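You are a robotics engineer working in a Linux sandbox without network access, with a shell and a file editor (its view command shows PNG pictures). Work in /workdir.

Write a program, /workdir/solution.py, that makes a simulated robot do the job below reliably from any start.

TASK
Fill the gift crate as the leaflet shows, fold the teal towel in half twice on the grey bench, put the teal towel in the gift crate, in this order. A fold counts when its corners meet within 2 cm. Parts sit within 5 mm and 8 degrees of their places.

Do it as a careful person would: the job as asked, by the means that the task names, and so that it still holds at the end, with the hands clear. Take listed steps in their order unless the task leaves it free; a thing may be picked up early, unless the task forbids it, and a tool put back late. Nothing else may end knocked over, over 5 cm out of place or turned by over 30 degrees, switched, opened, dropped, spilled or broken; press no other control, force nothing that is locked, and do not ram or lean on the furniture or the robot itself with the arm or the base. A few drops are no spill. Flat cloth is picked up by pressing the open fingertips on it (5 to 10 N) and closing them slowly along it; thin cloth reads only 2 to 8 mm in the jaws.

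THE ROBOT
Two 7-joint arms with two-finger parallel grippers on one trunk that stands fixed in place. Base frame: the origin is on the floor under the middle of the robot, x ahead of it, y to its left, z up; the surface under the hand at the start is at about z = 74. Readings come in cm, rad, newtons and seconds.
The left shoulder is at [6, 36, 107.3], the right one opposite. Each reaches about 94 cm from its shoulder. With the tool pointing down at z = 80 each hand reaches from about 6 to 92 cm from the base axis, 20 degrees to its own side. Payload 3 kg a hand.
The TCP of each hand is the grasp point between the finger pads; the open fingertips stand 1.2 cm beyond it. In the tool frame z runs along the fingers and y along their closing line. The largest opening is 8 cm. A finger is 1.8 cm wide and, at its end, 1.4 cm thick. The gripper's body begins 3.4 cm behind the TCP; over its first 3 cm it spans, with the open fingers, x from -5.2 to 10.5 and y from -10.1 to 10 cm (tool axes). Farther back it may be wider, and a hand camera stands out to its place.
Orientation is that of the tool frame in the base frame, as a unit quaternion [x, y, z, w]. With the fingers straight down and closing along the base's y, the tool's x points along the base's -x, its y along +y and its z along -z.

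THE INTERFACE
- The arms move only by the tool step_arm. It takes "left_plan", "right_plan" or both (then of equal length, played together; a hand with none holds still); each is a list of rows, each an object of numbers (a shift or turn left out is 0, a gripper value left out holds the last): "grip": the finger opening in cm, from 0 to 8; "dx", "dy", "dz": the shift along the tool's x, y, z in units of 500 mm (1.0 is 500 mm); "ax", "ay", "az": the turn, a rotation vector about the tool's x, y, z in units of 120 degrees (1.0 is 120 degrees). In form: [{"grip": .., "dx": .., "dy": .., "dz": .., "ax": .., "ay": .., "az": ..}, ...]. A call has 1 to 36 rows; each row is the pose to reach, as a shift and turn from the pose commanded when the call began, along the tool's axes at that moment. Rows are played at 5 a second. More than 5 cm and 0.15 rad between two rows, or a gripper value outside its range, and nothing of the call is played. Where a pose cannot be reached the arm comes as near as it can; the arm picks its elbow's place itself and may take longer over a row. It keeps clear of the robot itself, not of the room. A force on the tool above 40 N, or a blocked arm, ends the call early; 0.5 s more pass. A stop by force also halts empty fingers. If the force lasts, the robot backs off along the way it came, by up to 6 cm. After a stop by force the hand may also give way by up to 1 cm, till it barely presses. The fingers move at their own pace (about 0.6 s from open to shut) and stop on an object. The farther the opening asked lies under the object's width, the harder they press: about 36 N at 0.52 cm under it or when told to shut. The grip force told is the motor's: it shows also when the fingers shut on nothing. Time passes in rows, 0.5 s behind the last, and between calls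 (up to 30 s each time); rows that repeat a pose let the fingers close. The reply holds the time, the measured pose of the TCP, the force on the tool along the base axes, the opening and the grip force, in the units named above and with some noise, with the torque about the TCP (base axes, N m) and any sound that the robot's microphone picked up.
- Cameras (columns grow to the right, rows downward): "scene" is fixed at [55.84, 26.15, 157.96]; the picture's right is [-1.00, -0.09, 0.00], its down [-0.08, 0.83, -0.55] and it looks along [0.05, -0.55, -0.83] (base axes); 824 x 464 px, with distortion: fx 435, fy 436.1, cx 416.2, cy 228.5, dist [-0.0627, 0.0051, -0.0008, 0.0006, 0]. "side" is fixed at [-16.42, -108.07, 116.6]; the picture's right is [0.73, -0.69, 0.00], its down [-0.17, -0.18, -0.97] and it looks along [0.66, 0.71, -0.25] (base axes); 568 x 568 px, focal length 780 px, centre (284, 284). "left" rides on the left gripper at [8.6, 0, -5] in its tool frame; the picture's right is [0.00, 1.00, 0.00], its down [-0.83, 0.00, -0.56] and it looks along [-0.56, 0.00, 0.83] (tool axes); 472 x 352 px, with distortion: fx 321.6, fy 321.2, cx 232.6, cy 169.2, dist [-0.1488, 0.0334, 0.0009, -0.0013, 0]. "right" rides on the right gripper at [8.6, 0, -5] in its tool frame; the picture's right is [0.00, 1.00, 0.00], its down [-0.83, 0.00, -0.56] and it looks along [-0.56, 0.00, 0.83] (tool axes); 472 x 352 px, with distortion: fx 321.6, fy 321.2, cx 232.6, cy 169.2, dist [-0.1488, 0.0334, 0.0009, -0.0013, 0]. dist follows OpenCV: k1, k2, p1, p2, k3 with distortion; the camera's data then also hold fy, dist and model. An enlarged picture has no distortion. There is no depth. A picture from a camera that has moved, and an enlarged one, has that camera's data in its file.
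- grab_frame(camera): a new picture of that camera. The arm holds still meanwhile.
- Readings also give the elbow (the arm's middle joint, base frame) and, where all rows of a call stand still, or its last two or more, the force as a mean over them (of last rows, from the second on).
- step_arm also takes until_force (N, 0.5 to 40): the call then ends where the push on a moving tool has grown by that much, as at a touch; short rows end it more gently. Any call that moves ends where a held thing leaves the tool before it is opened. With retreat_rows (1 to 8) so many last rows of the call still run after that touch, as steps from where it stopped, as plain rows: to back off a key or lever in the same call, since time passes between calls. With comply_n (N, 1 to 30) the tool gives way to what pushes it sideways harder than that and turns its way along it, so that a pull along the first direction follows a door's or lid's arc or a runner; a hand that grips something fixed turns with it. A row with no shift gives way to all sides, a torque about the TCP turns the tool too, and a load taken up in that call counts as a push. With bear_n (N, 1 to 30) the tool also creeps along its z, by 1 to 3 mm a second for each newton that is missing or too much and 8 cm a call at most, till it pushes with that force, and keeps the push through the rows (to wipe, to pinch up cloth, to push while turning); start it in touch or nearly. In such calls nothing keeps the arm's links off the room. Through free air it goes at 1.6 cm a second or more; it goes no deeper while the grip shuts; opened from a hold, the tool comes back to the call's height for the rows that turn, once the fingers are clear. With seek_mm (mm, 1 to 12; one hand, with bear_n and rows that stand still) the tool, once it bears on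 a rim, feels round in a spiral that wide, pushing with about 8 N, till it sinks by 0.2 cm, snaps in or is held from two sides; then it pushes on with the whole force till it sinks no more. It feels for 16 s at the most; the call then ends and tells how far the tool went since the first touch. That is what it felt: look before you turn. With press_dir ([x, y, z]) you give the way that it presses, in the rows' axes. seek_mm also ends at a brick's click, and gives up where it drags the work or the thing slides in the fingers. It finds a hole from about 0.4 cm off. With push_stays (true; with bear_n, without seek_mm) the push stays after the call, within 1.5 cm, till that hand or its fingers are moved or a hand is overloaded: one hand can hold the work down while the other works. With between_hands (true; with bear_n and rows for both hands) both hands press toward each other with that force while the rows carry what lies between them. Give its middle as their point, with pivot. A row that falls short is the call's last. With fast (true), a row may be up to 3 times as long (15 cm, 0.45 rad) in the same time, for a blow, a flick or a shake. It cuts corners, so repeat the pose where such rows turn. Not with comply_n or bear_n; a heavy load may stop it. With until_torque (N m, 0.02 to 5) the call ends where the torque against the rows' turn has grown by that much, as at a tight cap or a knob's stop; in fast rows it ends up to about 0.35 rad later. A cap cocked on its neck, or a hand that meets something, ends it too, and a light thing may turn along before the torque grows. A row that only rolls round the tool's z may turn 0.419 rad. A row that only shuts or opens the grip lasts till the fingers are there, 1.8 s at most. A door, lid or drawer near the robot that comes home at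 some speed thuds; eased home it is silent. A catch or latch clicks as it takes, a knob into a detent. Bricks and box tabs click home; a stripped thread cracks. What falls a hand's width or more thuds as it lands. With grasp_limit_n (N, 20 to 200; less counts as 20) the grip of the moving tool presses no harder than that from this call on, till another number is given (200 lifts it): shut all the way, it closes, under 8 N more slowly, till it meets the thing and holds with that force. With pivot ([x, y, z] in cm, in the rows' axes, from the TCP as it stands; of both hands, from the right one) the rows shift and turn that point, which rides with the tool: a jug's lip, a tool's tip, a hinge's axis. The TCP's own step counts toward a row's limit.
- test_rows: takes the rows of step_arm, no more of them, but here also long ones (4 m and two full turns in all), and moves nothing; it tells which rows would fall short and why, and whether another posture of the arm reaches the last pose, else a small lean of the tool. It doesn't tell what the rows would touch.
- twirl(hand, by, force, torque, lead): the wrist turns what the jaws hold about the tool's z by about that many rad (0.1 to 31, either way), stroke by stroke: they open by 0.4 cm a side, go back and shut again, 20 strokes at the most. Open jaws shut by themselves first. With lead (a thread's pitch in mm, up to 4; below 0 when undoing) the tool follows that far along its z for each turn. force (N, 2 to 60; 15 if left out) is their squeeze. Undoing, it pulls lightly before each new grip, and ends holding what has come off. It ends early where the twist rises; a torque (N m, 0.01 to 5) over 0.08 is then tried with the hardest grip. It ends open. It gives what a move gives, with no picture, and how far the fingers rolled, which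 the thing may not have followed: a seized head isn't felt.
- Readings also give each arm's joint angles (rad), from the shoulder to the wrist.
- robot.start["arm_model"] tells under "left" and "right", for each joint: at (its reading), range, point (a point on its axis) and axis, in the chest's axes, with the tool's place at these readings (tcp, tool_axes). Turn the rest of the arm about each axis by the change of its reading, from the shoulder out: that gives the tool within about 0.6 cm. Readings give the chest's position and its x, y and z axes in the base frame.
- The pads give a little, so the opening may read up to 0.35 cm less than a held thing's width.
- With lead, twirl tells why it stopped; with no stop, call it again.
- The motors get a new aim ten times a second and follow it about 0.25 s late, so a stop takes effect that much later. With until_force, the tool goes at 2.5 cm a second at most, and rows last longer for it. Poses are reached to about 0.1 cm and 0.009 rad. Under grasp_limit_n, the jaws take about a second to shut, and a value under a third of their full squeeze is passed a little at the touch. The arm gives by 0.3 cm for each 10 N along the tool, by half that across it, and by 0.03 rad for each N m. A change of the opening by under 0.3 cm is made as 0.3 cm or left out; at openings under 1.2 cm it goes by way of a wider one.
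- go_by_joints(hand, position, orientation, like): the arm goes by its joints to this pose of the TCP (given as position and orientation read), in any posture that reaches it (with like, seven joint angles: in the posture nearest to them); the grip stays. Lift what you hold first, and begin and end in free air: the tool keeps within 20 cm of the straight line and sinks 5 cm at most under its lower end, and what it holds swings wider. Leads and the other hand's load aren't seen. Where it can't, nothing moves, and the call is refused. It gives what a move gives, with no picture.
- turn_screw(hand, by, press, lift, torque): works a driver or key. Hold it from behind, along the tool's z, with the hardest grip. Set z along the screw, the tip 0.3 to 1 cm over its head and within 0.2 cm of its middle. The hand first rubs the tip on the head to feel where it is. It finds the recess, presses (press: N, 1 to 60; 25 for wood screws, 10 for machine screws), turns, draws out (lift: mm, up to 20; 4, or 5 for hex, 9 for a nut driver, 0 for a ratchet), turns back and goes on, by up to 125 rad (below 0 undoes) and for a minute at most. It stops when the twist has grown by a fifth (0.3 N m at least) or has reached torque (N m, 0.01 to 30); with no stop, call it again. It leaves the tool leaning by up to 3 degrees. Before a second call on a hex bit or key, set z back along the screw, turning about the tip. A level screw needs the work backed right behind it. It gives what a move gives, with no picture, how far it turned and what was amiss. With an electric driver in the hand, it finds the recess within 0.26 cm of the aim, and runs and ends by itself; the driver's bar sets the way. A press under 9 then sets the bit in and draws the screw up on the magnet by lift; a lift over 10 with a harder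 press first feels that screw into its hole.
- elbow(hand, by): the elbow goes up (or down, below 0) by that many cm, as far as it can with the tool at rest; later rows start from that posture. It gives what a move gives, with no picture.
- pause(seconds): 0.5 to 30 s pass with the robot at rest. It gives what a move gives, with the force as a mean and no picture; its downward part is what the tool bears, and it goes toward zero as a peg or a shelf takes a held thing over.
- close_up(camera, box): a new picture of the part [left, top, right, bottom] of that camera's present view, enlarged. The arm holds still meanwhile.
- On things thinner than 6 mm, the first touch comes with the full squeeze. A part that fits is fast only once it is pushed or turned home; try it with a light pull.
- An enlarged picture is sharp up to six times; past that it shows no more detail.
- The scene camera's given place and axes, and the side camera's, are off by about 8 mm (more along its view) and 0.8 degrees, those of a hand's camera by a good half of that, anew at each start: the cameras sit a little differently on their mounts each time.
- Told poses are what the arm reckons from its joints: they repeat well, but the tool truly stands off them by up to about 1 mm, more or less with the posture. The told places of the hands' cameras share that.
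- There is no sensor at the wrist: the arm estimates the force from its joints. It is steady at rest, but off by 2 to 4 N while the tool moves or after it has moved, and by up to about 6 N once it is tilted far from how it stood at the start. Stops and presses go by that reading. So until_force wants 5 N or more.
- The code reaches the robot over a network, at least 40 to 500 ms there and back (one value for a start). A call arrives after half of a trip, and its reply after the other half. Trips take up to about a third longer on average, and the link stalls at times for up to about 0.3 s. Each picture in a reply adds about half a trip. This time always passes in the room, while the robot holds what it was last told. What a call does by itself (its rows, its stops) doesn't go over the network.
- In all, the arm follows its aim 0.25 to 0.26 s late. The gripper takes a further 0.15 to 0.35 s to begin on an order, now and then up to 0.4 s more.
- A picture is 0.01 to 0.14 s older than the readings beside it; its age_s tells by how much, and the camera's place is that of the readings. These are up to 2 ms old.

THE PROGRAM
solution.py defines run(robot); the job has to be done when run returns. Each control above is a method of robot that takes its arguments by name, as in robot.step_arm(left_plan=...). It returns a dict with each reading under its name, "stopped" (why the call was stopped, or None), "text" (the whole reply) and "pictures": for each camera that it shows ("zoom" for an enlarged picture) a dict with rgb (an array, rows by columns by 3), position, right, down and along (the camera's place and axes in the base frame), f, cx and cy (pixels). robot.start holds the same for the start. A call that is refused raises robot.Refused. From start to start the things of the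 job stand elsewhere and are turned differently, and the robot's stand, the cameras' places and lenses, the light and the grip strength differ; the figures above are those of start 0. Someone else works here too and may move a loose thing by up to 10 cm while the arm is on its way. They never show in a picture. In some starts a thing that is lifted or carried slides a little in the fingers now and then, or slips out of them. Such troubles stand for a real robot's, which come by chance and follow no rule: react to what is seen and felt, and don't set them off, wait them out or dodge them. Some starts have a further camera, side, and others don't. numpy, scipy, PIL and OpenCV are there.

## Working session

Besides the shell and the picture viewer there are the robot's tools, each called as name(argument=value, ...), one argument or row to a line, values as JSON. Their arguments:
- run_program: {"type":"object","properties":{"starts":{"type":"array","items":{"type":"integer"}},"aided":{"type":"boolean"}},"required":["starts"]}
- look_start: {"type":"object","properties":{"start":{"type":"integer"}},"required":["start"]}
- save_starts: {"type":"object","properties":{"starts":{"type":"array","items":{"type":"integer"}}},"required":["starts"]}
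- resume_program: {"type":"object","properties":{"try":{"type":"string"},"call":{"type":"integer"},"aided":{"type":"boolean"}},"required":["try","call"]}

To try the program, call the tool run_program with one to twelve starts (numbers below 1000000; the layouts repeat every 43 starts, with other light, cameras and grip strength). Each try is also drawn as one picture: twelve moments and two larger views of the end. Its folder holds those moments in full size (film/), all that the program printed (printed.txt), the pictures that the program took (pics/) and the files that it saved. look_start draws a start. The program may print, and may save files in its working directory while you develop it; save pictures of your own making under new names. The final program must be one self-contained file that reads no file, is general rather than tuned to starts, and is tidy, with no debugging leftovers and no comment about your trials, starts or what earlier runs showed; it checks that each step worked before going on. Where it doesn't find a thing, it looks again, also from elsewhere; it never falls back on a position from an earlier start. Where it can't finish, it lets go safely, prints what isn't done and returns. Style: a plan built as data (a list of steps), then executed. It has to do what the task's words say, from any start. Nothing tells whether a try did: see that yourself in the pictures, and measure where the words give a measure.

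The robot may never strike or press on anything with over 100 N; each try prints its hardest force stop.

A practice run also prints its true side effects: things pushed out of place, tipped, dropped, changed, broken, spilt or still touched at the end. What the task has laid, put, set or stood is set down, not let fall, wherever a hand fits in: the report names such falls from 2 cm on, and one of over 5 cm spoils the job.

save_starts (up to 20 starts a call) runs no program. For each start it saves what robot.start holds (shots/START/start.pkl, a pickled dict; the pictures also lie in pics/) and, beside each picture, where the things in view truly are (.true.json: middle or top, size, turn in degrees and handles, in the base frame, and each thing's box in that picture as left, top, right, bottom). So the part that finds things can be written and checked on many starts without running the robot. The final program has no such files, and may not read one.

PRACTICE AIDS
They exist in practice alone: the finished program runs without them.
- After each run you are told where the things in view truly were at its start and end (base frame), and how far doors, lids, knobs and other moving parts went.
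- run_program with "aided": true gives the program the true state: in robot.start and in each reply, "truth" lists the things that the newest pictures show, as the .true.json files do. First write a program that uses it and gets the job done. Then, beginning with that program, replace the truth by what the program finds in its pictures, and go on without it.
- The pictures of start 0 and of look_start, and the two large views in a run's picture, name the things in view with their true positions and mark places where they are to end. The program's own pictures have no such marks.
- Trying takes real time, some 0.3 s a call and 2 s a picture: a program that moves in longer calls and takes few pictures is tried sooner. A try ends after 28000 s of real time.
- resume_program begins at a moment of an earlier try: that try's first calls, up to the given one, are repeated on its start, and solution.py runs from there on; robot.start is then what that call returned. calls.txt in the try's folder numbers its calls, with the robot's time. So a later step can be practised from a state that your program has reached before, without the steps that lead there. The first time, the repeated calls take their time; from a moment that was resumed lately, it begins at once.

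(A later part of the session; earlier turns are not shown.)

```bash
cd /workdir && cat src/g_nip.py src/h_towel.py
```

```text
# ---------------------------------------------------------------- holding cloth

# By the number of layers: how much of the edge stands up between the fingers, how much lower the
# sweeping finger goes than the resting one, and the least that the fingers read with all layers between them.
FLAP = {1: 2.8, 2: 3.7, 4: 4.5}
DIP = {1: 0.2, 2: 0.64, 4: 1.3}
THINNEST_HOLD = {1: 0.12, 2: 0.5, 4: 0.75}
SCOOP_ROLL = {1: 7.5, 2: 11.0, 4: 18.0}     # the most that the hand rolls for it
SWEEP = 6.0                                 # the opening before a pinch
FINGER = 1.4
PRESS = 9.0
HOVER = 8.0

# How the hand may lean: its least, best and most roll about the held edge, the most pitch, and the cost of leaning.
Leeway = namedtuple("Leeway", "rolls pitch price")
TAKE, SET, LAND = Leeway((0, 0, 6), 30, 1.0), Leeway((-24, 0, 6), 30, 0.6), Leeway((-24, 24, 24), 30, 0.35)
PUSH, SWING, AIR = Leeway((0, 0, 0), 30, 0.3), Leeway((-36, 0, 36), 36, 0.15), Leeway((-54, 0, 54), 48, 0.1)
# A place of the resting fingertip; out is the bearing to the other finger, sense -1 swaps the two.
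Stop = namedtuple("Stop", "tip out leeway sense", defaults=[1])
# A way to do a step: each hand's stops, what else belongs to it, and the nips once they are planned.
Option = namedtuple("Option", "cost stops details strokes", defaults=[None, None])
LEANS = np.array(list(product(range(-54, 55, 6), range(-48, 49, 6))))


class Nip(namedtuple("Nip", "tip yaw side roll pitch")):
    """A hand whose one fingertip rests while the other, at side along the tool's y, moves."""

    def pose(self, opening=0.0, roll=0.0, lift=0.0):
        axes = tool_axes(self.yaw, self.pitch, -self.side * (self.roll + roll))
        lift += 0.9 * abs(np.sin(np.radians(self.pitch))) - FINGER * min(0.0, np.sin(np.radians(self.roll + roll)))
        return pose(self.tip + UP * lift - axes @ (0, -self.side * opening / 2, TIP), axes)

    def moved(self, shift):
        return self._replace(tip=self.tip + np.r_[shift, 0.0][:3])

    def scoop(self, layers, ease=0.0):
        """The moving finger sweeps along the bench, under the edge, to the resting one."""
        path = []
        for opening in np.linspace(SWEEP, 0, 13):
            roll = min(np.degrees((DIP[layers] - ease) / (opening + FINGER)), SCOOP_ROLL[layers])
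            path.append((self.pose(max(opening, 0.3 * layers), roll), opening))
        return path

    def withdrawn(self, opening):
        """The pose with the moving finger so far off and no lower than when it was shut."""
        return self.pose(opening, max(self.roll, 0) * (min((0.5 + FINGER) / (opening + FINGER), 1) - 1))


@lru_cache(None)
def lean_frames(side, opening=0.0, scoop=0.0):
    return np.array([Nip(np.zeros(3), 0, side, roll + scoop, pitch).withdrawn(opening) for roll, pitch in LEANS])


def leanings(hand, stop, camera_side, layers, pitches):
    """The easiest nips that the arm can make at the stop: their costs, the nips and the tool poses."""
    side = camera_side * stop.sense
    yaw, (roll, pitch), leeway = stop.out - 90 * side, LEANS.T, stop.leeway
    place = standing(stop.tip, stop.tip[2], yaw)
    tools = place @ lean_frames(side)
    spare, (least, best, most) = spare_reach(hand, tools), leeway.rolls
    if leeway not in (SWING, AIR):
        opened, shut = place @ lean_frames(side, SWEEP), place @ lean_frames(side, 0.0, SCOOP_ROLL[layers] * (leeway is TAKE))
        spare = np.min([spare, *spare_reach(hand, np.array([opened, pose(UP * HOVER) @ opened, shut]))], axis=0)
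    costs = leeway.price * (((roll - best) / 14) ** 2 + (pitch / 20) ** 2) + np.maximum(2.5 - spare, 0) / 2
    costs += 0.3 * ((twist(hand, tools) - WRIST_MIDDLE[hand]) / WRIST_RANGE) ** 4
    usable = (spare > 0.7) & (roll >= least) & (roll <= most) & (np.abs(pitch) <= leeway.pitch) & np.isin(pitch, pitches)
    order = sorted(np.flatnonzero(usable), key=costs.__getitem__)[:40]
    return costs[order], [Nip(stop.tip, yaw, side, *LEANS[k]) for k in order], tools[order]


def easiest_nips(relief, stops, camera_sides, layers, pitches):
    """The cost and a nip for each hand at its stop, such that the hands keep clear of things and of each other."""
    @lru_cache(None)
    def crowding(number, k):
        nip, leeway = nips[number][k], list(stops.values())[number].leeway
        ends = nip.scoop(layers)[::12] if leeway is TAKE else [(nip.withdrawn(gap), gap) for gap in (0.0, FLAP[layers])]
        play = [(*way * heading(nip.yaw), 0.6 * (leeway is TAKE)) for way in ((-1.5, 1.5) if leeway is LAND else (0,))]
        costs = [relief.crowding(np.array([shifted(frame, shift) for shift in play]), gap).max() for frame, gap in ends]
        return max(sum(costs) - 0.8, 0) / 2

    costs, nips, tools = zip(*(leanings(hand, stop, side, layers, pitches)
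                               for (hand, stop), side in zip(stops.items(), camera_sides)))
    costs = sum(np.ix_(*costs))
    if len(stops) == 2 and costs.size:
        gaps = arm_gaps(dict(zip(stops, tools)))
        costs = costs + np.where(gaps > 2, np.maximum(7 - gaps, 0) * 0.7, np.inf)
    for index in np.argsort(costs, axis=None)[:40 * len(stops) ** 2]:
        chosen = np.unravel_index(index, costs.shape)
        cost = costs[chosen] + (sum(crowding(*pair) for pair in enumerate(chosen)) if relief else 0)
        if np.isfinite(cost):
            return cost, {hand: options[k] for hand, options, k in zip(stops, nips, chosen)}
    return np.inf, None


def plan_strokes(relief, stops, layers=1, camera_sides=None):
    """The cost and each hand's nips for its stops, with the cameras on the better sides.

    A hand that holds several layers keeps its pitch, since twisting the held edge shifts them on each other.
    """
    best = np.inf, None
    for pitches, sides in product(sorted(range(-24, 25, 6), key=abs) if layers > 1 else [LEANS[:, 1]],
                                  [camera_sides] if camera_sides else product((1, -1), repeat=len(stops))):
        cost, strokes = 0.0, {hand: [] for hand in stops}
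        for k in range(len(next(iter(stops.values())))):
            price, nips = easiest_nips(relief, at_stop(stops, k), sides, layers, pitches)
            cost += price
            if cost >= best[0] or any(k and abs(twist(hand, nip.pose()) - twist(hand, strokes[hand][-1].pose())) > 170
                                      for hand, nip in nips.items()):
                break
            for hand, nip in nips.items():
                strokes[hand].append(nip)
        else:
            best = cost, strokes
    return best


def at_stop(strokes, k):
    return {hand: nips[k] for hand, nips in strokes.items()}


def approach(nips):
    """The poses by which the open hands come above the nips; two hands do their turning well apart."""
    goals = {}
    for hand, nip in nips.items():
        above, back = nip.pose(SWEEP, lift=HOVER), (SHOULDER[hand] - nip.tip) * (1, 1, 0)
        aside = unit(back) * np.clip(length(back) - 66, 0, 10) + (0, 7 * SIGN[hand] * (len(nips) - 1), 0)
        goals[hand] = [at_height(shifted(above, aside), SAFE_Z + 3), above]
    return goals


def can_follow(world, strokes, layers):
    """Asks the robot whether its arms can do the strokes, with some room to spare between two hands."""
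    goals, middle = approach(at_stop(strokes, 0)), np.mean([nips[0].tip for nips in strokes.values()], axis=0)
    for hand, nips in strokes.items():
        goals[hand] += [frame for frame, _ in nips[0].moved(0.6 * unit(middle - nips[0].tip)).scoop(layers)[::12]]
        goals[hand] += [*(nip.pose() for nip in nips[1:]), nips[-1].withdrawn(SWEEP)]
    count = max(map(len, goals.values()))
    return world.arms.can_reach({hand: goals.get(hand, [world.parking(hand)] * count) for hand in HANDS})


def choose(world, relief, options, layers=1, tested=True):
    """The cheapest of the options that the arms can follow, with its strokes and its whole cost, or None."""
    def crossing(hand, stops):
        room = min(SIGN[hand] * (stop.tip - world.parking(other(hand))[:3, 3])[1] for stop in stops)
        return max(16 - room, 0) / 4

    options = [option._replace(cost=option.cost + crossing(*next(iter(option.stops.items()))))
               if len(option.stops) == 1 else option for option in options]
    waiting, planned, tests = sorted(options, key=lambda option: option.cost), [], 0
    while (waiting or planned) and tests < 6:
        planned.sort(key=lambda option: option.cost)
        if waiting and not (planned and planned[0].cost <= waiting[0].cost):
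            option = waiting.pop(0)
            cost, strokes = plan_strokes(relief, option.stops, layers)
            planned += [option._replace(cost=option.cost + cost, strokes=strokes)] * bool(strokes)
            continue
        option, tests = planned.pop(0), tests + 1
        if not tested or can_follow(world, option.strokes, layers):
            return option
    return None


def hover(world, nips):
    """Brings the open hands above the nips; returns whether they got there."""
    for hand in HANDS:
        if hand not in nips:
            world.park(hand)
    return not world.arms.play(world.arms.paths(approach(nips), SWEEP))


def come_down(arms, starts, clearance):
    """Lowers the open fingertips onto the cloth, which may lie so much higher than at the poses."""
    for lift, options in ((clearance + 2, {}), (clearance, dict(shift=0.7))):
        above = {hand: [shifted(start, UP * lift)] for hand, start in starts.items()}
        if arms.play(arms.paths(above, SWEEP, **options), until_force=12):
            break
    arms.play({hand: [(start, SWEEP)] * round(4 + 3 * clearance) for hand, start in starts.items()}, starts, bear_n=PRESS)


def pinch(arms, nips, layers, clearance=0.3):
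    """Presses the fingertips on the cloth and closes them; where one catches on the bench, once more with less dip."""
    for ease in (0.0, 0.15):
        paths = {hand: nip.scoop(layers, ease) for hand, nip in nips.items()}
        starts = {hand: path[0][0] for hand, path in paths.items()}
        come_down(arms, starts, clearance)
        if not arms.play({hand: path + path[-1:] * 3 for hand, path in paths.items()}, starts, bear_n=PRESS):
            return holding(arms, nips) and min(arms.width(hand) for hand in nips) > THINNEST_HOLD[layers]
    return False


def holding(arms, hands):
    return all(0.12 < arms.width(hand) < 3 for hand in hands)


def carry(arms, strokes, shift=2.5):
    """Takes the held cloth through the nips; returns whether it came along."""
    for nips in zip(*strokes.values()):
        for hand in strokes:
            arms.raise_elbow(hand)
        if arms.play(arms.paths({hand: [nip.pose()] for hand, nip in zip(strokes, nips)}, shift=shift)):
            return False
    return holding(arms, strokes)


def release(arms, nips, opening=SWEEP):
    """Moves one finger of each hand away so that the edge sinks flat, and lifts the hands."""
    gaps = (*np.linspace(1.2, opening, 8), opening)
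    paths = {hand: [(nip.withdrawn(gap), gap) for gap in gaps] for hand, nip in nips.items()}
    lead = arms.paths({hand: [path[0][0]] for hand, path in paths.items()}, 1.2)
    arms.play({hand: lead[hand][:-1] + path for hand, path in paths.items()})
    arms.play(arms.paths({hand: [shifted(path[-1][0], UP * HOVER)] for hand, path in paths.items()}, shift=1.6))
    part_hands(arms, nips)


def part_hands(arms, hands):
    """Takes two hands that have worked side by side away from each other."""
    if len(hands) == 2:
        away = unit((arms.pose("left") - arms.pose("right"))[:3, 3] * (1, 1, 0))
        arms.play(arms.paths({hand: [shifted(arms.pose(hand), 2 * UP + away * (3 if hand == "left" else -9))]
                              for hand in hands}))


def put_down(world, hands):
    """Lowers whatever the hands still hold over the free bench, and lets go."""
    arms = world.arms
    for hand in hands:
        arms.raise_elbow(hand)
    way = world.site[:2, 3] - np.mean([arms.pose(hand)[:2, 3] for hand in hands], axis=0)
    if any(holding(arms, [hand]) and arms.pose(hand)[2, 3] > BENCH_Z + 6 for hand in hands):
        arms.play(arms.paths({hand: [shifted(arms.pose(hand), np.append(way, 0))] for hand in hands}))
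        arms.play(arms.paths({hand: [at_height(arms.pose(hand), min(arms.pose(hand)[2, 3], BENCH_Z + 6))] for hand in hands}),
                  until_force=12)
        world.towel_spot = world.site[:2, 3]
    arms.play({hand: [(arms.pose(hand), SWEEP)] for hand in hands})
    arms.play(arms.paths({hand: [shifted(arms.pose(hand), UP * HOVER)] for hand in hands}))
    part_hands(arms, hands)
# ---------------------------------------------------------------- spreading the towel

DEEP_FLAP = 4.5                             # what is taken of an edge that does not lie flat
# Laying out: how far the fingertips have gone along, their height, and how much of the run-up is left.
LAY_PATH = ((0.0, 33.0, 1.0), (0.0, 26.5, 1.0), (4.5, 21.0, 0.4), (13.5, 12.0, 0.15), (21.5, 4.5, 0.0), (26.2, 1.2, 0.0))
RUN_UPS = (6.0, 1.0)
# A two-handed lift lays the towel along the site (way 1) or against it; sense -1 turns the held edge backward.
Lay = namedtuple("Lay", "way sense run_up")


class Motion(namedtuple("Motion", "pivot turn goal")):
    """Turns things on the bench about the pivot, and takes that to the goal."""

    def of(self, points):
        return (points - self.pivot) @ about("z", self.turn)[:2, :2].T + self.goal


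class Spoiled(Exception):
    """The towel does not lie as the step needs it."""


def lay_stops(site, lay, span=None):
    """Stops that lay the hanging towel on the site, for two hands so far apart or for one."""
    out = yaw_of(site) + 180 * (lay.way < 0)

    def stops(y):
        return [Stop(apply(site, (lay.way * (run - share * lay.run_up - 14.6), y, z)), out, LAND if z < 5 else AIR,
                     lay.sense * lay.way) for run, z, share in LAY_PATH]

    return {hand: stops(sign * span / 2) for hand, sign in SIGN.items()} if span else stops(0.0)


def prepare_bench(world):
    """Makes both cameras ready and chooses where the towel is to lie."""
    helper = other(world.packer)
    world.park(world.packer)
    world.calibrate(helper)
    views = [see_towel(world)[1], *world.look_around("left", apply(world.bench(), (-16, 30, 0)), 40, (-40, 40))]
    world.front = find_front(world, views)
    square = np.array([(x, y, 0) for x, y in product((-15, 15), repeat=2)])
    sites = []
    for turn, depth, aside in product((0, -30, 30, -60, 60, -90, 90), (3, 5, 8, 12, 17), (16, 19, 22, 25, 28)):
        corners = square @ about("z", turn).T
        site = world.front @ standing((depth - corners[:, 0].min(), aside - corners[:, 1].min()), 0, turn)
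        cost = abs(turn) / 30 + max(8 - depth, 0) / 4 + depth / 40 + abs(aside - 25) / 4
        if cost < min((cost for cost, _ in sites), default=np.inf) and on_free_bench(world, apply(site, 1.05 * square), 1):
            ways = [lay_stops(site, Lay(way, 1, 1.0), SIDE - 2 * INSET) for way in (-1, 1)]
            taking = {hand: [stops[-1]._replace(leeway=TAKE)] for hand, stops in ways[0].items()}
            costs = [min(plan_strokes(None, stops)[0], 12) for stops in (taking, *ways)]
            sites.append((cost + costs[0] + min(costs[1:]) + 0.3 * max(costs[1:]), site))
    world.site = min(sites, key=lambda option: option[0])[1]


def pairs_of(outline, last_hold, in_vain):
    """Pairs of the outline's tips: how well worth lifting, whether they seem to span an edge, and the two.

    What has hung lowest, or sticks out farthest, is likely to be one of the towel's own corners.
    """
    pairs, tips = [], outline.tips()
    origin = outline.points.mean(0) if last_hold is None else last_hold.mean(0)
    corner = max((tip for tip, _ in tips), key=lambda tip: length(tip - origin), default=None)
    for (a, angle_a), (b, angle_b) in permutations(tips, 2):
        span, out = length(b - a), normal_of(unit(b - a))
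        bulge, depth = ((outline.points - a) @ out).max(), ((a - outline.points) @ out).max()
        if span < 18.5 or bulge > depth + 4 or (span > SIDE + 6 and outline.area > 600):
            continue
        square = sum(np.clip(1.3 - abs(angle - 90) / 30, 0, 1) for angle in (angle_a, angle_b))
        edge = square * np.clip(1.5 - bulge / 2, 0, 1) * np.clip(1.3 - abs(span - SIDE) / 5, 0, 1)
        again = last_hold is not None and max(np.linalg.norm(last_hold - tip, axis=1).min() for tip in (a, b)) < 8
        worth = 4 * edge * (0.4 if again else 1) + min(span, SIDE) / 2.5 + (360 - angle_a - angle_b) / 60
        worth += 3 * (corner is a or corner is b) * (outline.area < 600) - (4 + 2 * in_vain) * again
        pairs.append((worth, edge > 0.9, a, b))
    return sorted(pairs, key=lambda pair: -pair[0])


def lift_options(world, outline, pairs, deep):
    """The ways to lift the towel by two places and lay it on the site."""
    for worth, is_edge, a, b in pairs:
        along, flaps = unit(b - a), np.linspace(FLAP[1] if is_edge and not deep else DEEP_FLAP, FLAP[1], 3)
        pins = [outline.pin(tip, inward, normal_of(along), flaps) for tip, inward in ((a, along), (b, -along))]
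        out, middle = bearing(normal_of(along)), np.mean(pins, axis=0)
        for lay in map(Lay._make, product((1, -1), (1, -1), RUN_UPS)):
            turn = wrap(yaw_of(world.site) + 180 * (lay.sense < 0) - out)
            if abs(turn) > 125:
                continue
            stops = lay_stops(world.site, lay, length(pins[1] - pins[0]))
            for hand, pin in zip(HANDS, pins[::-lay.sense]):
                raised = 0.6 * middle + 0.4 * outline.middle + about("z", turn / 3)[:2, :2] @ (pin - middle)
                stops[hand][:0] = [Stop(lifted(pin, 0.6), out, TAKE), Stop(lifted(pin, 5), out, AIR),
                                   Stop(lifted(raised, 27), out + turn / 3, AIR)]
            slack = (RUN_UPS[0] - lay.run_up) * (0.4 if is_edge else 0.05)
            yield Option(abs(turn) / 90 + (0.5 if is_edge else 2.5) * (lay.way > 0) + slack - worth, stops, lay)


def stretch(arms, nips):
    """Moves the hands apart until the towel is taut; returns their distance, or None if one lets go."""
    along, start = unit(nips["left"].tip - nips["right"].tip), length(nips["left"].tip - nips["right"].tip)

    def pull_at(span):
        arms.play({hand: [(nip.moved(along * SIGN[hand] * (span - start) / 2).pose(), None)] * 3
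                   for hand, nip in nips.items()})
        return (arms.force("right") - arms.force("left")) @ along / 2

    span = start - 2.4 * (start > 23)
    pull_at(span)
    span += 1.2
    slack, pull = pull_at(span), 0.0
    while pull < 2.5 and span < 35 and holding(arms, HANDS):
        span += 1.2
        pull = pull_at(span) - slack
    return span - pull / 3.5 if holding(arms, HANDS) else None


def lift_and_lay(world, relief, lift):
    """Returns where the fingertips let go, or None."""
    arms, first, span = world.arms, at_stop(lift.strokes, 0), None
    if not hover(world, first):
        return None
    if not pinch(arms, first, 1, 1.2):
        release(arms, first)
        return None
    if carry(arms, {hand: nips[1:4] for hand, nips in lift.strokes.items()}, 3.0):
        span = stretch(arms, at_stop(lift.strokes, 3))
    if span:
        _, laying = plan_strokes(relief, lay_stops(world.site, lift.details, span), 1, [nip.side for nip in first.values()])
        laying = laying or {hand: nips[3:] for hand, nips in lift.strokes.items()}
        if carry(arms, laying, 2.0):
            release(arms, at_stop(laying, -1))
            world.towel_spot = world.site[:2, 3]
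            return np.array([nips[-1].tip[:2] for nips in laying.values()])
    put_down(world, HANDS)
    return None


def inner_points(outline):
    """The place deepest inside the outline, then places just inside its tips."""
    deepest = max((outline.middle + step for step in product(range(-9, 10), repeat=2)), key=outline.depth)
    return [deepest] + [tip + 3 * unit(deepest - tip) for tip, _ in sorted(outline.tips(), key=lambda tip: tip[1])]


def hang_and_lay(world, relief, outline, attempt):
    """Lifts the towel with one hand until it falls open, and lays it down along the site."""
    for point in np.roll(inner_points(outline), -attempt, axis=0):
        top, options = 1.0 if relief.gaps(lifted(point, 0), 2) > -0.1 else CRATE_TOP, []
        for hand, out, way in product(HANDS, range(0, 360, 45), (1, -1)):
            pin, sense = point - heading(out) * SWEEP / 2, 1 if abs(wrap(out - yaw_of(world.site))) <= 90 else -1
            options.append(Option(0.0, {hand: [Stop(lifted(pin, top), out, TAKE), Stop(lifted(pin, 38), out, AIR),
                                               *lay_stops(world.site, Lay(way, sense, RUN_UPS[1]))]}))
        chosen = choose(world, relief, options)
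        if chosen and hover(world, at_stop(chosen.strokes, 0)):
            onward = {hand: nips[1:] for hand, nips in chosen.strokes.items()}
            if pinch(world.arms, at_stop(chosen.strokes, 0), 1, 2.0) and carry(world.arms, onward):
                release(world.arms, at_stop(chosen.strokes, -1))
                world.towel_spot = world.site[:2, 3]
            else:
                put_down(world, chosen.strokes)
            return
    raise Failed("the towel cannot be taken where it lies")


def shove_options(world, outline, motion, cost=0.0):
    """The ways to move the towel as it lies, under the open fingertips; it turns well clear of the crate."""
    spot = inner_points(outline)[0]
    radius = np.linalg.norm(outline.points - spot, axis=1).max()
    room = apply(invert(world.front), lifted(motion.of(spot), 0))[:2] - radius - (-3, 11)
    turning = motion.of(spot) - world.front[:2, :2] @ np.minimum(room, 0)
    course = list(zip((spot, turning, turning, turning, motion.of(spot)), np.array((0, 0, 0.5, 1, 1)) * motion.turn))
    for hand, out in product(HANDS, range(0, 180, 45)) if on_free_bench(world, [spot, motion.of(spot)]) else ():
        yield Option(cost, {hand: [Stop(lifted(place - heading(out + turn) * SWEEP / 2, 0.6), out + turn, PUSH)
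                                   for place, turn in course]}, motion)


def shove(world, option):
    """Returns how far the hand has turned the towel."""
    arms, ((hand, nips),), turned = world.arms, option.strokes.items(), 0.0
    if hover(world, {hand: nips[0]}):
        come_down(arms, {hand: nips[0].pose(SWEEP)}, 2.0)
        for nip in nips[1:]:
            start = arms.pose(hand)
            path = arms.paths({hand: [at_height(nip.pose(SWEEP), start[2, 3])]}, shift=1.5)[hand]
            stopped = arms.play({hand: [(start, None)] * 4 + path}, bear_n=7)
            turned += wrap(bearing(arms.pose(hand)[:2, 1]) - bearing(start[:2, 1]))
            if stopped:
                break
        world.towel_spot = arms.pose(hand)[:2, 3]
        arms.move(hand, shifted(arms.pose(hand), UP * HOVER))
    return turned


def to_front(world, a, b):
    """The motion that brings the line from a to b to the site's front."""
    turn = wrap(yaw_of(world.site) + 180 - bearing(normal_of(b - a)))
    return Motion((a + b) / 2, turn, apply(world.site, (-14.0, 0, 0))[:2])


def spread_towel(world):
    """Lifts the towel by two places and lays it out, again and again, until it lies flat and can be folded."""
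    last_hold, widest, in_vain, shoved = None, 0.0, 0, False
    for attempt in range(24):
        (outline, _), relief = see_towel(world), Relief(world, None, 12)
        flat = outline.is_neat(1)
        if flat and on_free_bench(world, outline.corners, 0.5) and choose(
                world, relief, fold_options(world, outline.corners, 1, None)):
            return
        if not shoved:
            widest, in_vain = max(widest, outline.area), 0 if outline.area > widest + 40 else in_vain + 1
        pairs = pairs_of(outline, last_hold, in_vain)
        options = list(lift_options(world, outline, pairs[:8], last_hold is None and not flat))
        for worth, _, a, b in () if shoved else pairs[:3]:
            motion = to_front(world, a, b)
            options += shove_options(world, outline, motion, abs(motion.turn) / 180 - worth + 4)
        chosen = choose(world, relief, options) if in_vain <= 5 and not outline.is_neat(4) else None
        shoved = chosen is not None and isinstance(chosen.details, Motion)
        if shoved:
            shove(world, chosen)
            last_hold = None if last_hold is None else chosen.details.of(last_hold)
        elif chosen:
            last_hold = lift_and_lay(world, relief, chosen)
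        else:
            hang_and_lay(world, relief, outline, attempt)
            last_hold, widest = None, 0.0
    raise Failed("the towel does not come flat")
```

```bash
cd /workdir && cat src/f_cloth.py; cat off.py; cat all2.py; cat reg3.py
```

```text
# ---------------------------------------------------------------- seeing the towel

SIDE, LAYER = 29.7, 0.5                     # the towel's edge and thickness
OUTLINE_STEP = 0.25
INSET = 2.2                                 # the hands take an edge this far from its ends
# layers: the least and the most for the towel's two sides, and how much of that rectangle it fills
SHAPES = {1: ((28.9, 29.0), (31.0, 31.2), 0.938), 2: ((13.0, 29.0), (15.7, 32.3), 0.88), 4: ((13.0, 13.5), (16.2, 17.2), 0.85)}


def normal_of(along):
    """The direction to the right of this one: outward on an outline that runs anticlockwise."""
    return np.array([along[1], -along[0]])


def lifted(xy, height):
    return np.array([xy[0], xy[1], BENCH_Z + height])


def is_teal(view, rgb):
    red, blue = np.moveaxis((tint_of(rgb) - view.camera.grey)[..., :2], -1, 0)
    return (red < -0.28) & (blue > -0.12) & (blue < np.minimum(0.3, -0.6 * red))


def largest_contour(mask):
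    contours = cv2.findContours(mask.astype(np.uint8), cv2.RETR_EXTERNAL, cv2.CHAIN_APPROX_NONE)[0]
    return max(contours, key=cv2.contourArea)[:, 0] if contours else np.zeros((0, 2))


def is_plain(view, points):
    """Which points are in the picture and not behind the fingers."""
    rays = unit(points.reshape(-1, 3) - view.position)
    return view.holds(view.project(points)) & (view.cast([], rays)[2] < 0).reshape(points.shape[:-1])


class Outline:
    """The towel seen from above: evenly spaced points that run anticlockwise, and the rectangle round them."""

    def __init__(self, view, pixels, floor, layers):
        shadows = [view.on_level(pixels, BENCH_Z + floor + z) for z in (0.1, layers * LAYER)]
        self.whole = is_plain(view, shadows[0]).all()
        origin, cell = np.median(shadows[0][:, :2], axis=0) - 40, 0.08
        masks = [cv2.fillPoly(np.zeros((1000, 1000), np.uint8),
                              [np.round(np.clip((shadow[:, :2] - origin) / cell, 0, 999)).astype(np.int32)], 1)
                 for shadow in shadows]
        points = (largest_contour(masks[0] & masks[1]) * cell + origin).astype(np.float32)
        self.area = cv2.contourArea(points)
        points = cv2.approxPolyDP(points, 0.1, True)[:, 0]
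        points = points[::1 if cv2.contourArea(points, True) > 0 else -1]
        ring = np.vstack([points, points[:1]]).astype(float)
        run = np.r_[0, np.cumsum(np.linalg.norm(np.diff(ring, axis=0), axis=1))]
        self.points = np.column_stack([np.interp(np.arange(0, run[-1], OUTLINE_STEP), run, c) for c in ring.T])
        corners = cv2.boxPoints(cv2.minAreaRect(points))
        self.corners = corners[::1 if cv2.contourArea(corners, True) > 0 else -1].astype(float)
        self.middle = self.corners.mean(0)
        self.sides = np.sort(np.linalg.norm(self.corners[1:3] - self.corners[:2], axis=1))

    def is_neat(self, layers):
        """Whether the towel is the rectangle that it makes in so many layers."""
        (short, long), (least, most, fill) = self.sides, SHAPES[layers]
        gap = max(np.linalg.norm(self.points - corner, axis=1).min() for corner in self.corners)
        return (least < self.sides).all() and (self.sides < most).all() and self.area > fill * short * long and gap < 2.2

    def tips(self):
        """The outline's pointed places, with their angles."""
        arm = round(3.5 / OUTLINE_STEP)
        before, after = self.points - np.roll(self.points, arm, 0), np.roll(self.points, -arm, 0) - self.points
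        turn = wrap(np.degrees(np.arctan2(*after.T[::-1]) - np.arctan2(*before.T[::-1])))
        peak = turn >= np.max([np.roll(turn, k) for k in range(-arm, arm + 1)], axis=0)
        return [(self.points[k], 180 - turn[k]) for k in np.flatnonzero(peak & (turn > 25))]

    def depth(self, point):
        """How far inside the outline the point lies."""
        return cv2.pointPolygonTest(self.points.astype(np.float32), tuple(point), True)

    def pin(self, tip, along, out, flaps):
        """Where a fingertip is set to take the edge beside the tip, far enough along it to rest on the cloth."""
        way, places = self.points - tip, []
        for inset, flap in product(INSET + np.arange(3), flaps):
            abreast = np.abs(way @ along - inset) < 0.7
            places.append(tip + inset * along + out * (max(way[abreast] @ out, default=0.0) - flap))
        return max(places, key=lambda place: min(self.depth(place - 0.7 * out), 0.3))


def outline_in(view, floor, layers):
    pixels = largest_contour(cv2.morphologyEx(is_teal(view, view.rgb).astype(np.uint8), cv2.MORPH_OPEN, np.ones((3, 3))))
    if len(pixels) < 60 or cv2.contourArea(pixels) < 900:
        return None
    return Outline(view, pixels, floor, layers)


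def see_towel(world, layers=1, floor=0.0):
    """Looks for the towel where it was last, then elsewhere, until one picture shows all of it."""
    elsewhere = [apply(world.bench(), (x, y, 0))[:2] for x, y in ((0, 30), (0, 0), (8, 46), (0, -24))]
    for spot in [world.towel_spot] * (world.towel_spot is not None) + elsewhere:
        hand = min(HANDS, key=lambda hand: length(spot - SHOULDER[hand][:2]) - 8 * (hand == "left"))
        world.park(other(hand))
        for distance in (34, 48, 54, 60)[layers < 4:]:
            target = lifted(spot - distance / 20 * heading(azimuth(hand, spot)), 0)
            world.arms.travel(hand, viewpoint(hand, target, distance, 0, -30), 8)
            view = world.look(hand)
            outline = outline_in(view, floor, layers)
            if outline is None:
                break
            spot = world.towel_spot = outline.middle
            if outline.whole:
                return outline, view
    raise Failed("the towel was not found")


def edge_shift(views, start, end, out, layers, floor):
    """How far outside the line from start to end the towel's edge is seen, or None."""
    steps, shifts = np.arange(-3.0, 3.0, 0.05), []
    for view, point in product(views, np.linspace(start, end, 9)):
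        height = 0.1 if out @ (view.position[:2] - point) > 0 else layers * LAYER
        line = lifted(point, floor + height) + np.outer(steps, np.append(out, 0))
        votes = np.where(is_teal(view, view.colours_at(view.project(line)[None])[0]), 1, -1) * is_plain(view, line)
        k = np.cumsum(votes).argmax() + 1
        if votes[max(k - 12, 0):k].sum() >= 10 and votes[k:k + 12].sum() <= -10:
            shifts.append(steps[k] - 0.025)
    return float(np.median(shifts)) if len(shifts) > 2 else None


def seen_corner(view, corners, k, layers, floor=0.0):
    """Where the view shows the rectangle's corner with this number, or None."""
    corner = corners[k % 4]
    ways = [unit(corners[(k + step) % 4] - corner) for step in (1, -1)]
    for _ in range(2):
        shifts = [edge_shift([view], corner + along, corner + 4.5 * along, -inward, layers, floor)
                  for along, inward in (ways, ways[::-1])]
        if None in shifts:
            return None
        corner = corner - shifts[0] * ways[1] - shifts[1] * ways[0]
    return corner


def view_along(world, relief, target, way, slope):
    """An enlarged view of the target that looks along the bearing and so steeply down, or None if no hand gets there."""
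    ray = np.append(heading(way) * np.cos(np.radians(slope)), -np.sin(np.radians(slope)))
    axes = np.array([tool_axes(*turns) for turns in product(range(0, 360, 10), range(-36, 43, 6), (-12, 0, 12))])
    axes = axes[axes @ SIGHT @ ray > np.cos(np.radians(16))]
    tools = np.array([pose(target - 25 * ray - turned @ LENS, turned) for turned in axes])
    usable = np.isfinite(relief.crowding(pose(-3 * UP) @ tools, 8))
    usable &= apply(invert(world.front), tools[:, :3, 3] - 20 * axes[:, :, 2])[:, 1] < 62
    for hand in HANDS:
        easy = tools[usable & (spare_reach(hand, tools) > 2)]
        if len(easy):
            world.park(other(hand))
            ease = easy[:, :3, :3] @ SIGHT @ ray - easy[:, 2, 2] - np.abs(twist(hand, easy) - WRIST_MIDDLE[hand]) / 2000
            if world.arms.travel(hand, easy[ease.argmax()], 8):
                return world.look_closely(hand, target, 6.5)
    return None


def region_at(view, corner, height, top_only):
    """The places near a corner, in its frame, that the towel seems to cover if it lies at this height.

    The top layer alone reaches as far as the first edge that is seen.
    """
    grid = np.stack(np.meshgrid(*[np.arange(-6, 1.5, 0.045)] * 2, [height]), -1)[:, :, 0]
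    rgb = view.colours_at(view.project(apply(corner, grid)))
    mask = is_teal(view, rgb)
    if top_only:
        slopes = np.gradient(cv2.GaussianBlur(np.log(rgb + 8), (0, 0), 1.0), axis=(0, 1))
        steepness = np.hypot(*slopes).mean(-1)
        mask &= steepness < max(0.014, 3 * np.median(steepness[:50, :50]))
    labels = cv2.connectedComponents(cv2.morphologyEx(mask.astype(np.uint8), cv2.MORPH_OPEN, np.ones((4, 4))), None, 4)[1]
    inmost = np.bincount(labels[:25, :25].ravel(), minlength=2)[1:].argmax() + 1
    return set(map(tuple, grid[labels == inmost, :2]))


def corner_spread(corner, upright, steep, *low_views):
    """How far apart the tips of the top layer, of the layers that stand out and of the bottom layer are seen to lie."""
    top, whole = region_at(steep, corner, 2.7, True), region_at(upright or steep, corner, 1.3, False)
    bottom = whole.intersection(*(region_at(view, corner, 0.1, False) for view in low_views if view))
    if not (top and bottom):
        return np.inf
    tips = np.array([max(region, key=heading(way).dot) for region, way in ((top, 45), (whole, 20), (whole, 70), (bottom, 45))])
    return np.linalg.norm(tips[:, None] - tips, axis=-1).max()


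def enlarged_view(world, relief, target, way, slopes):
    """The first view that can be had of the target at one of the slopes, from about this bearing."""
    views = (view_along(world, relief, target, way + aside, slope) for slope, aside in product(slopes, (0, 20, -20)))
    return next(filter(None, views), None)


def find_front(world, views):
    """A frame on the bench's front edge, abreast of the crate, whose x points to the back."""
    lines = np.array([world.bench() @ standing((x, 0), 0, turn)
                      for x, turn in product(np.arange(-26, -17.5, 0.3), np.arange(-8, 8.1, 0.8))])
    points = apply_each(lines, np.array([(x, y, 0) for x in (-0.5, 0.5) for y in np.arange(-30, 56, 2.0)]))
    scores = 0.0
    for view in views:
        level = np.log(view.colours_at(view.project(points)) + 8).reshape(len(lines), 2, -1, 3)
        rays = unit(points.reshape(-1, 3) - view.position)
        bare = view.holds(view.project(points)) & (view.cast(world.bodies(), rays)[2] < 0).reshape(len(lines), -1)
        step = np.abs(level[:, 0] - level[:, 1]).mean(-1) * bare.reshape(len(lines), 2, -1).all(1)
        scores = scores + np.clip(step, 0, 0.15).sum(1)
    clear = scores.max() > 2 * np.median(scores) + 1
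    return lines[scores.argmax()] if clear else world.bench() @ pose((-18.5, 0, 0))


"""offline planning: from off import *; w,L=world('040_start4')"""
import sys,pickle,re,numpy as np,subprocess
import solution as S
from solution import *
from mock import Mock
np.set_printoptions(suppress=True,precision=1,linewidth=170)
def world(run):
    subprocess.run(['python','mklab.py',run]); g=dict(vars(S)); exec(open('dev/state.py').read(),g)
    m=Mock(int(run.split('start')[1])); w=g['restore'](m)
    return w,pickle.load(open(f'runs/{run}/log.pkl','rb'))
def rect(points):
    c=cv2.boxPoints(cv2.minAreaRect(points.astype(np.float32))); return c[::1 if cv2.contourArea(c,True)>0 else -1].astype(float)
"""every fold attempt: F1, pinch, first F2"""
import sys,glob,re,numpy as np
from rec import f
def attempts(*pats):
    out=[]
    for d in sorted(sum([glob.glob('runs/%s*'%p) for p in pats],[])):
        T=open(d+'/trace.txt').read().split('\n'); k=0
        for n,l in enumerate(T):
            if ' R F1' not in l: continue
            m=next((j for j in range(n+1,len(T)) if ' R F2' in T[j] or ' R F1' in T[j]),None)
            if m is None or ' R F1' in T[m]: continue
            g=lambda s:np.array([float(x) for x in s.split()[3:]]); seg=T[n:m]
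            r=dict(name=d[6:8]+'_'+d.split('start')[1]+'abcde'[k],F1=g(l),F2=g(T[m]),seg=seg,pre=T[max(j for j in range(n) if 'see L1' in T[j]):n],dir=d); k+=1
            for t in ('s0','s1','s2','s3','s4'): r[t]=g([s for s in seg if ' R '+t in s][-1])
            out.append(r)
    return out
if __name__=='__main__':
  for r in attempts(*sys.argv[1:]):
    c=re.sub(r"[][(),']",'',[s for s in r['seg'] if 'chose' in s][-1]).split(); x=r['F2']; dr=[s.split()[-1] for s in r['seg'] if 'drift' in s]
    print(r['name'],'F1',f(r['F1'][:4]),'|',c[4],c[5],'dg'+c[-1],'w%.2f'%r['s1'][10],'dr',dr[-1],'| h%.1f a'%x[0],f(x[1:7:2]),'l',f(x[2:7:2]),'z',f(x[-2:]))
from all2 import *
A=[r for r in attempts('070','071','072') if '_71' not in r['name']]
X=[]
for r in A:
    c=re.sub(r"[][(),']",'',[s for s in r['seg'] if 'chose' in s][-1]).split(); far=float(c[4]); far1=float(re.search(r'far (\S+)',[s for s in r['pre'] if 'chose' in s][-1]).group(1))
    sg=np.sign(np.sin(np.radians(far1-far)))  # +1 if open side is left of far
    dr=float([s.split()[-1] for s in r['seg'] if 'drift' in s][-1])*sg
    sights=[eval(s.split('sight ')[1])[0] for s in r['seg'] if ' sight ' in s]
    P=[r['s%d'%i][:8].reshape(4,2) for i in range(5)]; x=r['F2']; a=x[1:7:2]; l=x[2:7:2]
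    X.append([(l[1]+l[2]-l[0])/2,(a[1]+a[2]-a[0])/2,l[1]-l[2],a[1]-a[2],dr,*(P[2][0]-P[0][0]),*(P[4][0]-P[2][0]),r['s1'][10],sights[-1] if len(sights)>1 else 0,*r['F1'][:4],far>0,(P[1][2:,1]-P[0][2:,1]).mean()])
X=np.array(X,float); N='ylat yalong l34 a34 drift d02a d02l d24a d24l w sight e1a e1l e2a e2l left pinchl'.split()
print(len(X)); print('     ',' '.join('%6s'%n for n in N)); print('mean ',' '.join('%6.2f'%v for v in X.mean(0))); print('sd   ',' '.join('%6.2f'%v for v in X.std(0)))
C=np.corrcoef(X.T)
for i in range(5): print('%-6s'%N[i][:5],' '.join('%6.2f'%v for v in C[i]))
def fit(y,names):
    M=np.c_[np.ones(len(X)),X[:,[N.index(n) for n in names]]]; b=np.linalg.lstsq(M,X[:,N.index(y)],rcond=None)[0]; print(y,'=',' '.join('%.2f %s'%t for t in zip(b,['']+names)),'sd %.2f'%(X[:,N.index(y)]-M@b).std())
fit('ylat',['drift']); fit('ylat',['drift','d02l']); fit('ylat',['drift','e1a','e2a']); fit('ylat',['drift','d02l','e1a','e2a','left']); fit('drift',['d02l','e1a']); fit('yalong',['w','left','sight','d24a']); fit('yalong',['left']);fit('l34',['e2a']); fit('a34',['e2l','e1l','w'])
import pickle,cv2
from solution import unit,heading,normal_of
W=[];cache={}
for r in A:
    if r['dir'] not in cache: cache={r['dir']:pickle.load(open(r['dir']+'/log.pkl','rb'))}
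    T=open(r['dir']+'/trace.txt').read().split('\n'); n=T.index(r['seg'][0]); i=int(T[n-1].split('LOG')[1]); o=cache[r['dir']][i]['outline']
    far=float([s for s in r['seg'] if 'chose' in s][-1].split('far')[1].split()[0]); u=heading(far); q=np.c_[o@u,o@normal_of(u)]; lo,hi=q[:,0].min(),q[:,0].max()
    W.append([np.ptp(q[(q[:,0]>a)&(q[:,0]<b),1]) for a,b in ((hi-4.5,hi-2),(lo+2,lo+4.5))]+[hi-lo])
W=np.array(W); X=np.c_[X,W,W[:,0]-W[:,1],X[:,0]-X[:,4]]; N+=['W1','W2','len','dW','y0']
print('W',W.mean(0),W.std(0)); fit('y0',[]); fit('y0',['dW']); fit('y0',['W1','W2']); fit('y0',['dW','left']); fit('W2',['e2a']); fit('yalong',['len','left']); fit('yalong',['e2l','e1l','left'])
P=np.array([np.r_[0,0,r['F2'][1:7]].reshape(4,2) for r in A])
def H(P): return np.linalg.norm(P[:,:,None]-P[:,None],axis=3).max((1,2))
def show(t,P): h=H(P); print(t,'mean %.2f >1.6: %d >1.8: %d >2: %d'%(h.mean(),(h>1.6).sum(),(h>1.8).sum(),(h>2).sum()))
show('now',P); Q=P.copy(); Q[:,2:,1]+=(.35-X[:,4])[:,None]; show('const drift',Q)
Q[:,2:,1]-=(.5*X[:,N.index('dW')])[:,None]; Q[:,2:,1]-=(Q[:,2:,1].mean(1)-Q[:,1,1]/2).mean(); show('tube',Q)
Q[:,2:,0]-=.2; show('beyond',Q); Q[:,2,1]-=.25; Q[:,3,1]+=.25; show('e2a',Q)
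```

```bash
cd /workdir && cp -r src bak/src11 && python reg3.py; python all2.py 072 | cut -c1-150
```

```text
53
        ylat yalong    l34    a34  drift   d02a   d02l   d24a   d24l      w  sight    e1a    e1l    e2a    e2l   left pinchl
mean    0.03   0.30   0.62   0.82   0.41  -0.48   0.04   0.55   0.06   0.80  -0.43   0.06   0.44   0.57   1.09   0.60  -1.05
sd      0.55   0.54   0.74   0.49   0.33   0.13   0.07   0.28   0.15   0.11   0.22   0.54   0.35   0.62   0.34   0.49   0.34
ylat     1.00  -0.05  -0.26  -0.06   0.57  -0.14  -0.06   0.25  -0.42  -0.02   0.05   0.33  -0.40  -0.33  -0.24  -0.20   0.19
yalon   -0.05   1.00  -0.08  -0.54  -0.29   0.11  -0.13  -0.19  -0.20   0.23   0.27  -0.15   0.15   0.12  -0.17   0.31   0.12
l34     -0.26  -0.08   1.00  -0.08   0.26   0.24  -0.16   0.06   0.03  -0.10  -0.12   0.50   0.24   0.80   0.08   0.00  -0.22
a34     -0.06  -0.54  -0.08   1.00   0.06   0.07   0.15   0.19   0.05  -0.24  -0.04   0.07  -0.23  -0.28  -0.36  -0.13  -0.37
drift    0.57  -0.29   0.26   0.06   1.00  -0.36   0.20   0.14  -0.13  -0.20  -0.18   0.42  -0.32   0.10  -0.08  -0.22  -0.17
ylat = -0.35  0.94 drift sd 0.45
ylat = -0.32  1.00 drift -1.40 d02l sd 0.44
ylat = -0.07  0.82 drift 0.31 e1a -0.44 e2a sd 0.37
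ylat = -0.05  0.93 drift -1.92 d02l 0.29 e1a -0.48 e2a 0.05 left sd 0.34
drift = 0.35  1.00 d02l 0.26 e1a sd 0.29
yalong = -0.04  0.58 w 0.29 left 0.21 sight -0.38 d24a sd 0.49
yalong = 0.09  0.35 left sd 0.51
l34 = 0.08  0.96 e2a sd 0.45
a34 = 2.25  -0.48 e2l -0.07 e1l -1.09 w sd 0.44
W [14.64 14.69 30.41] [0.18 0.24 0.17]
y0 = -0.38  sd 0.45
y0 = -0.35  0.59 dW sd 0.41
y0 = -1.46  0.64 W1 -0.56 W2 sd 0.41
y0 = -0.23  0.68 dW -0.19 left sd 0.40
W2 = 14.54  0.27 e2a sd 0.18
yalong = 0.96  -0.03 len 0.35 left sd 0.51
yalong = 0.53  -0.54 e2l 0.36 e1l 0.32 left sd 0.49
now mean 1.63 >1.6: 26 >1.8: 16 >2: 11
const drift mean 1.57 >1.6: 22 >1.8: 12 >2: 9
tube mean 1.56 >1.6: 19 >1.8: 12 >2: 9
beyond mean 1.51 >1.6: 17 >1.8: 11 >2: 10
e2a mean 1.42 >1.6: 15 >1.8: 11 >2: 6
72_46a F1 -0.9 1.0 0.1 1.2 | 91 l dg0 w0.76 dr 0.33 | h2.1 a 1.0 1.8 1.0 l -0.9 -1.1 -0.8 z 1.3 2.2
72_46b F1 0.8 0.4 0.5 0.6 | 91 l dg0 w0.80 dr -0.65 | h2.0 a 0.4 0.8 -0.2 l 1.0 1.8 0.7 z 1.6 2.5
72_46c F1 -0.8 0.9 0.1 1.1 | 88 l dg0 w0.80 dr 0.28 | h1.9 a 0.9 1.8 1.2 l -0.7 -0.6 -0.7 z 1.4 2.7
72_47a F1 0.5 0.7 1.0 1.2 | -91 l dg0 w0.92 dr 0.62 | h2.4 a 0.7 0.4 -0.5 l 0.9 1.2 -1.0 z 2.1 2.9
72_47b F1 0.2 0.8 0.5 1.3 | 95 l dg0 w0.79 dr -0.62 | h1.6 a 0.8 0.9 -0.3 l 0.3 0.6 -0.4 z 1.3 2.9
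72_47c F1 0.2 0.1 0.1 0.6 | -86 l dg0 w0.76 dr 0.55 | h1.2 a 0.1 0.7 -0.4 l 0.3 1.0 0.8 z 1.4 2.0
72_48a F1 0.4 0.3 1.0 0.8 | 90 l dg0 w0.80 dr -0.20 | h1.3 a 0.2 1.0 0.0 l 0.4 0.1 -0.7 z 1.6 2.4
72_48b F1 -0.4 1.0 1.4 1.3 | 84 l dg0 w0.80 dr -0.37 | h1.6 a 1.0 1.1 0.7 l -0.4 -0.8 -1.4 z 1.6 3.0
72_50a F1 -0.8 0.7 0.8 1.6 | 92 l dg0 w0.85 dr -0.60 | h1.3 a 0.9 1.1 0.7 l -0.2 -0.1 -1.1 z 1.9 2.6
72_50b F1 -0.5 0.5 -0.5 1.6 | 92 l dg0 w1.15 dr 0.23 | h1.4 a 0.5 0.2 -0.6 l -0.5 -1.4 -0.3 z 1.9 1.9
72_52a F1 0.1 0.5 0.0 1.2 | -92 l dg0 w0.61 dr 1.07 | h2.4 a 0.5 0.4 -1.7 l 0.3 1.1 0.1 z 1.5 3.5
72_52b F1 0.1 1.1 0.4 1.7 | -87 l dg0 w0.87 dr 0.00 | h1.3 a 1.1 0.8 0.9 l 0.5 1.0 0.6 z 1.5 2.7
72_52c F1 0.2 0.4 1.2 1.0 | -88 l dg0 w1.03 dr 0.00 | h1.5 a 0.5 1.5 0.8 l 0.1 -0.2 -0.9 z 1.8 2.7
72_53a F1 -0.2 0.5 0.2 1.1 | 90 l dg0 w0.82 dr -0.27 | h1.1 a 0.5 1.1 0.3 l -0.2 -0.0 -0.0 z 1.4 2.3
72_53b F1 0.2 0.4 0.0 1.2 | 86 l dg0 w0.96 dr -0.47 | h1.6 a 0.4 1.4 0.2 l 0.2 0.7 0.6 z 1.6 2.5
72_53c F1 0.1 0.7 1.1 1.3 | 79 l dg0 w0.84 dr -0.37 | h2.2 a 0.7 2.2 1.8 l 0.1 0.0 -0.7 z 1.4 2.9
72_57a F1 -0.8 -0.0 -0.2 1.5 | 94 l dg0 w0.81 dr -0.22 | h0.7 a 0.1 0.4 0.2 l -0.7 -0.5 -0.2 z 1.5 2.2
72_57b F1 -0.1 0.6 0.6 1.4 | 81 l dg0 w0.82 dr -0.22 | h0.9 a 0.7 0.9 0.5 l -0.1 -0.0 -0.5 z 1.5 2.6
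72_60a F1 -0.7 0.3 0.9 1.6 | -90 l dg0 w0.65 dr 0.17 | h1.6 a 0.4 0.5 -1.1 l -0.7 -0.9 -0.6 z 1.8 2.0
72_60b F1 -0.2 0.9 1.3 1.2 | -90 l dg0 w0.51 dr 0.62 | h2.0 a 1.0 0.3 -1.0 l -0.2 0.3 -0.5 z 1.5 2.1
72_61a F1 -0.2 1.0 0.5 1.5 | 96 l dg0 w0.84 dr -0.17 | h1.4 a 1.0 1.4 0.8 l -0.1 0.0 -0.6 z 1.3 2.2
72_61b F1 0.7 0.5 0.4 1.2 | 88 l dg0 w0.75 dr -0.72 | h1.8 a 0.5 0.8 -0.0 l 1.1 1.6 0.9 z 1.1 2.5
72_61c F1 -0.1 0.6 0.7 0.9 | 90 l dg0 w0.81 dr -0.62 | h1.7 a 0.6 1.5 0.6 l 0.1 0.8 0.3 z 1.8 2.9
72_64a F1 0.1 0.2 -0.3 0.5 | 83 l dg0 w0.89 dr -0.12 | h1.3 a 0.3 1.3 0.3 l 0.2 -0.2 0.1 z 1.9 2.6
72_64b F1 0.8 0.7 1.9 1.5 | 86 l dg0 w0.70 dr 0.08 | h3.1 a 0.9 0.7 -0.3 l 0.8 0.6 -2.1 z 1.6 2.9
72_64c F1 -0.4 1.0 0.6 1.6 | 84 l dg0 w0.72 dr -0.37 | h1.1 a 1.0 1.0 1.1 l -0.1 0.1 -0.4 z 1.8 3.0
72_66a F1 -1.1 0.1 0.2 0.8 | 91 l dg0 w0.75 dr -0.12 | h1.3 a 0.3 0.7 -0.6 l -1.0 -0.3 -0.4 z 1.8 2.5
72_66b F1 1.1 0.4 1.6 0.5 | 180 l dg0 w0.72 dr 0.13 | h2.1 a 0.4 1.3 0.1 l 1.0 1.1 -0.7 z 1.4 2.5
72_66c F1 -0.7 0.8 0.1 1.0 | -91 l dg0 w0.69 dr -0.18 | h1.7 a 0.8 1.6 0.9 l -0.8 -0.5 -0.7 z 1.4 2.0
72_71a F1 -0.8 -1.6 0.6 1.6 | -93 l dg0 w0.73 dr 1.07 | h3.5 a -1.7 0.2 -3.0 l -0.6 1.7 0.2 z 2.7 3.4
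72_71b F1 -0.8 1.0 1.7 -0.6 | 88 l dg0 w0.78 dr 0.00 | h4.5 a 1.0 1.8 -1.7 l -0.7 -0.3 -3.1 z 1.5 3.0
72_71c F1 1.5 1.1 -1.0 0.6 | 88 l dg0 w0.83 dr -1.12 | h3.3 a 1.4 1.8 1.4 l 1.3 2.6 3.0 z 2.4 2.9
```

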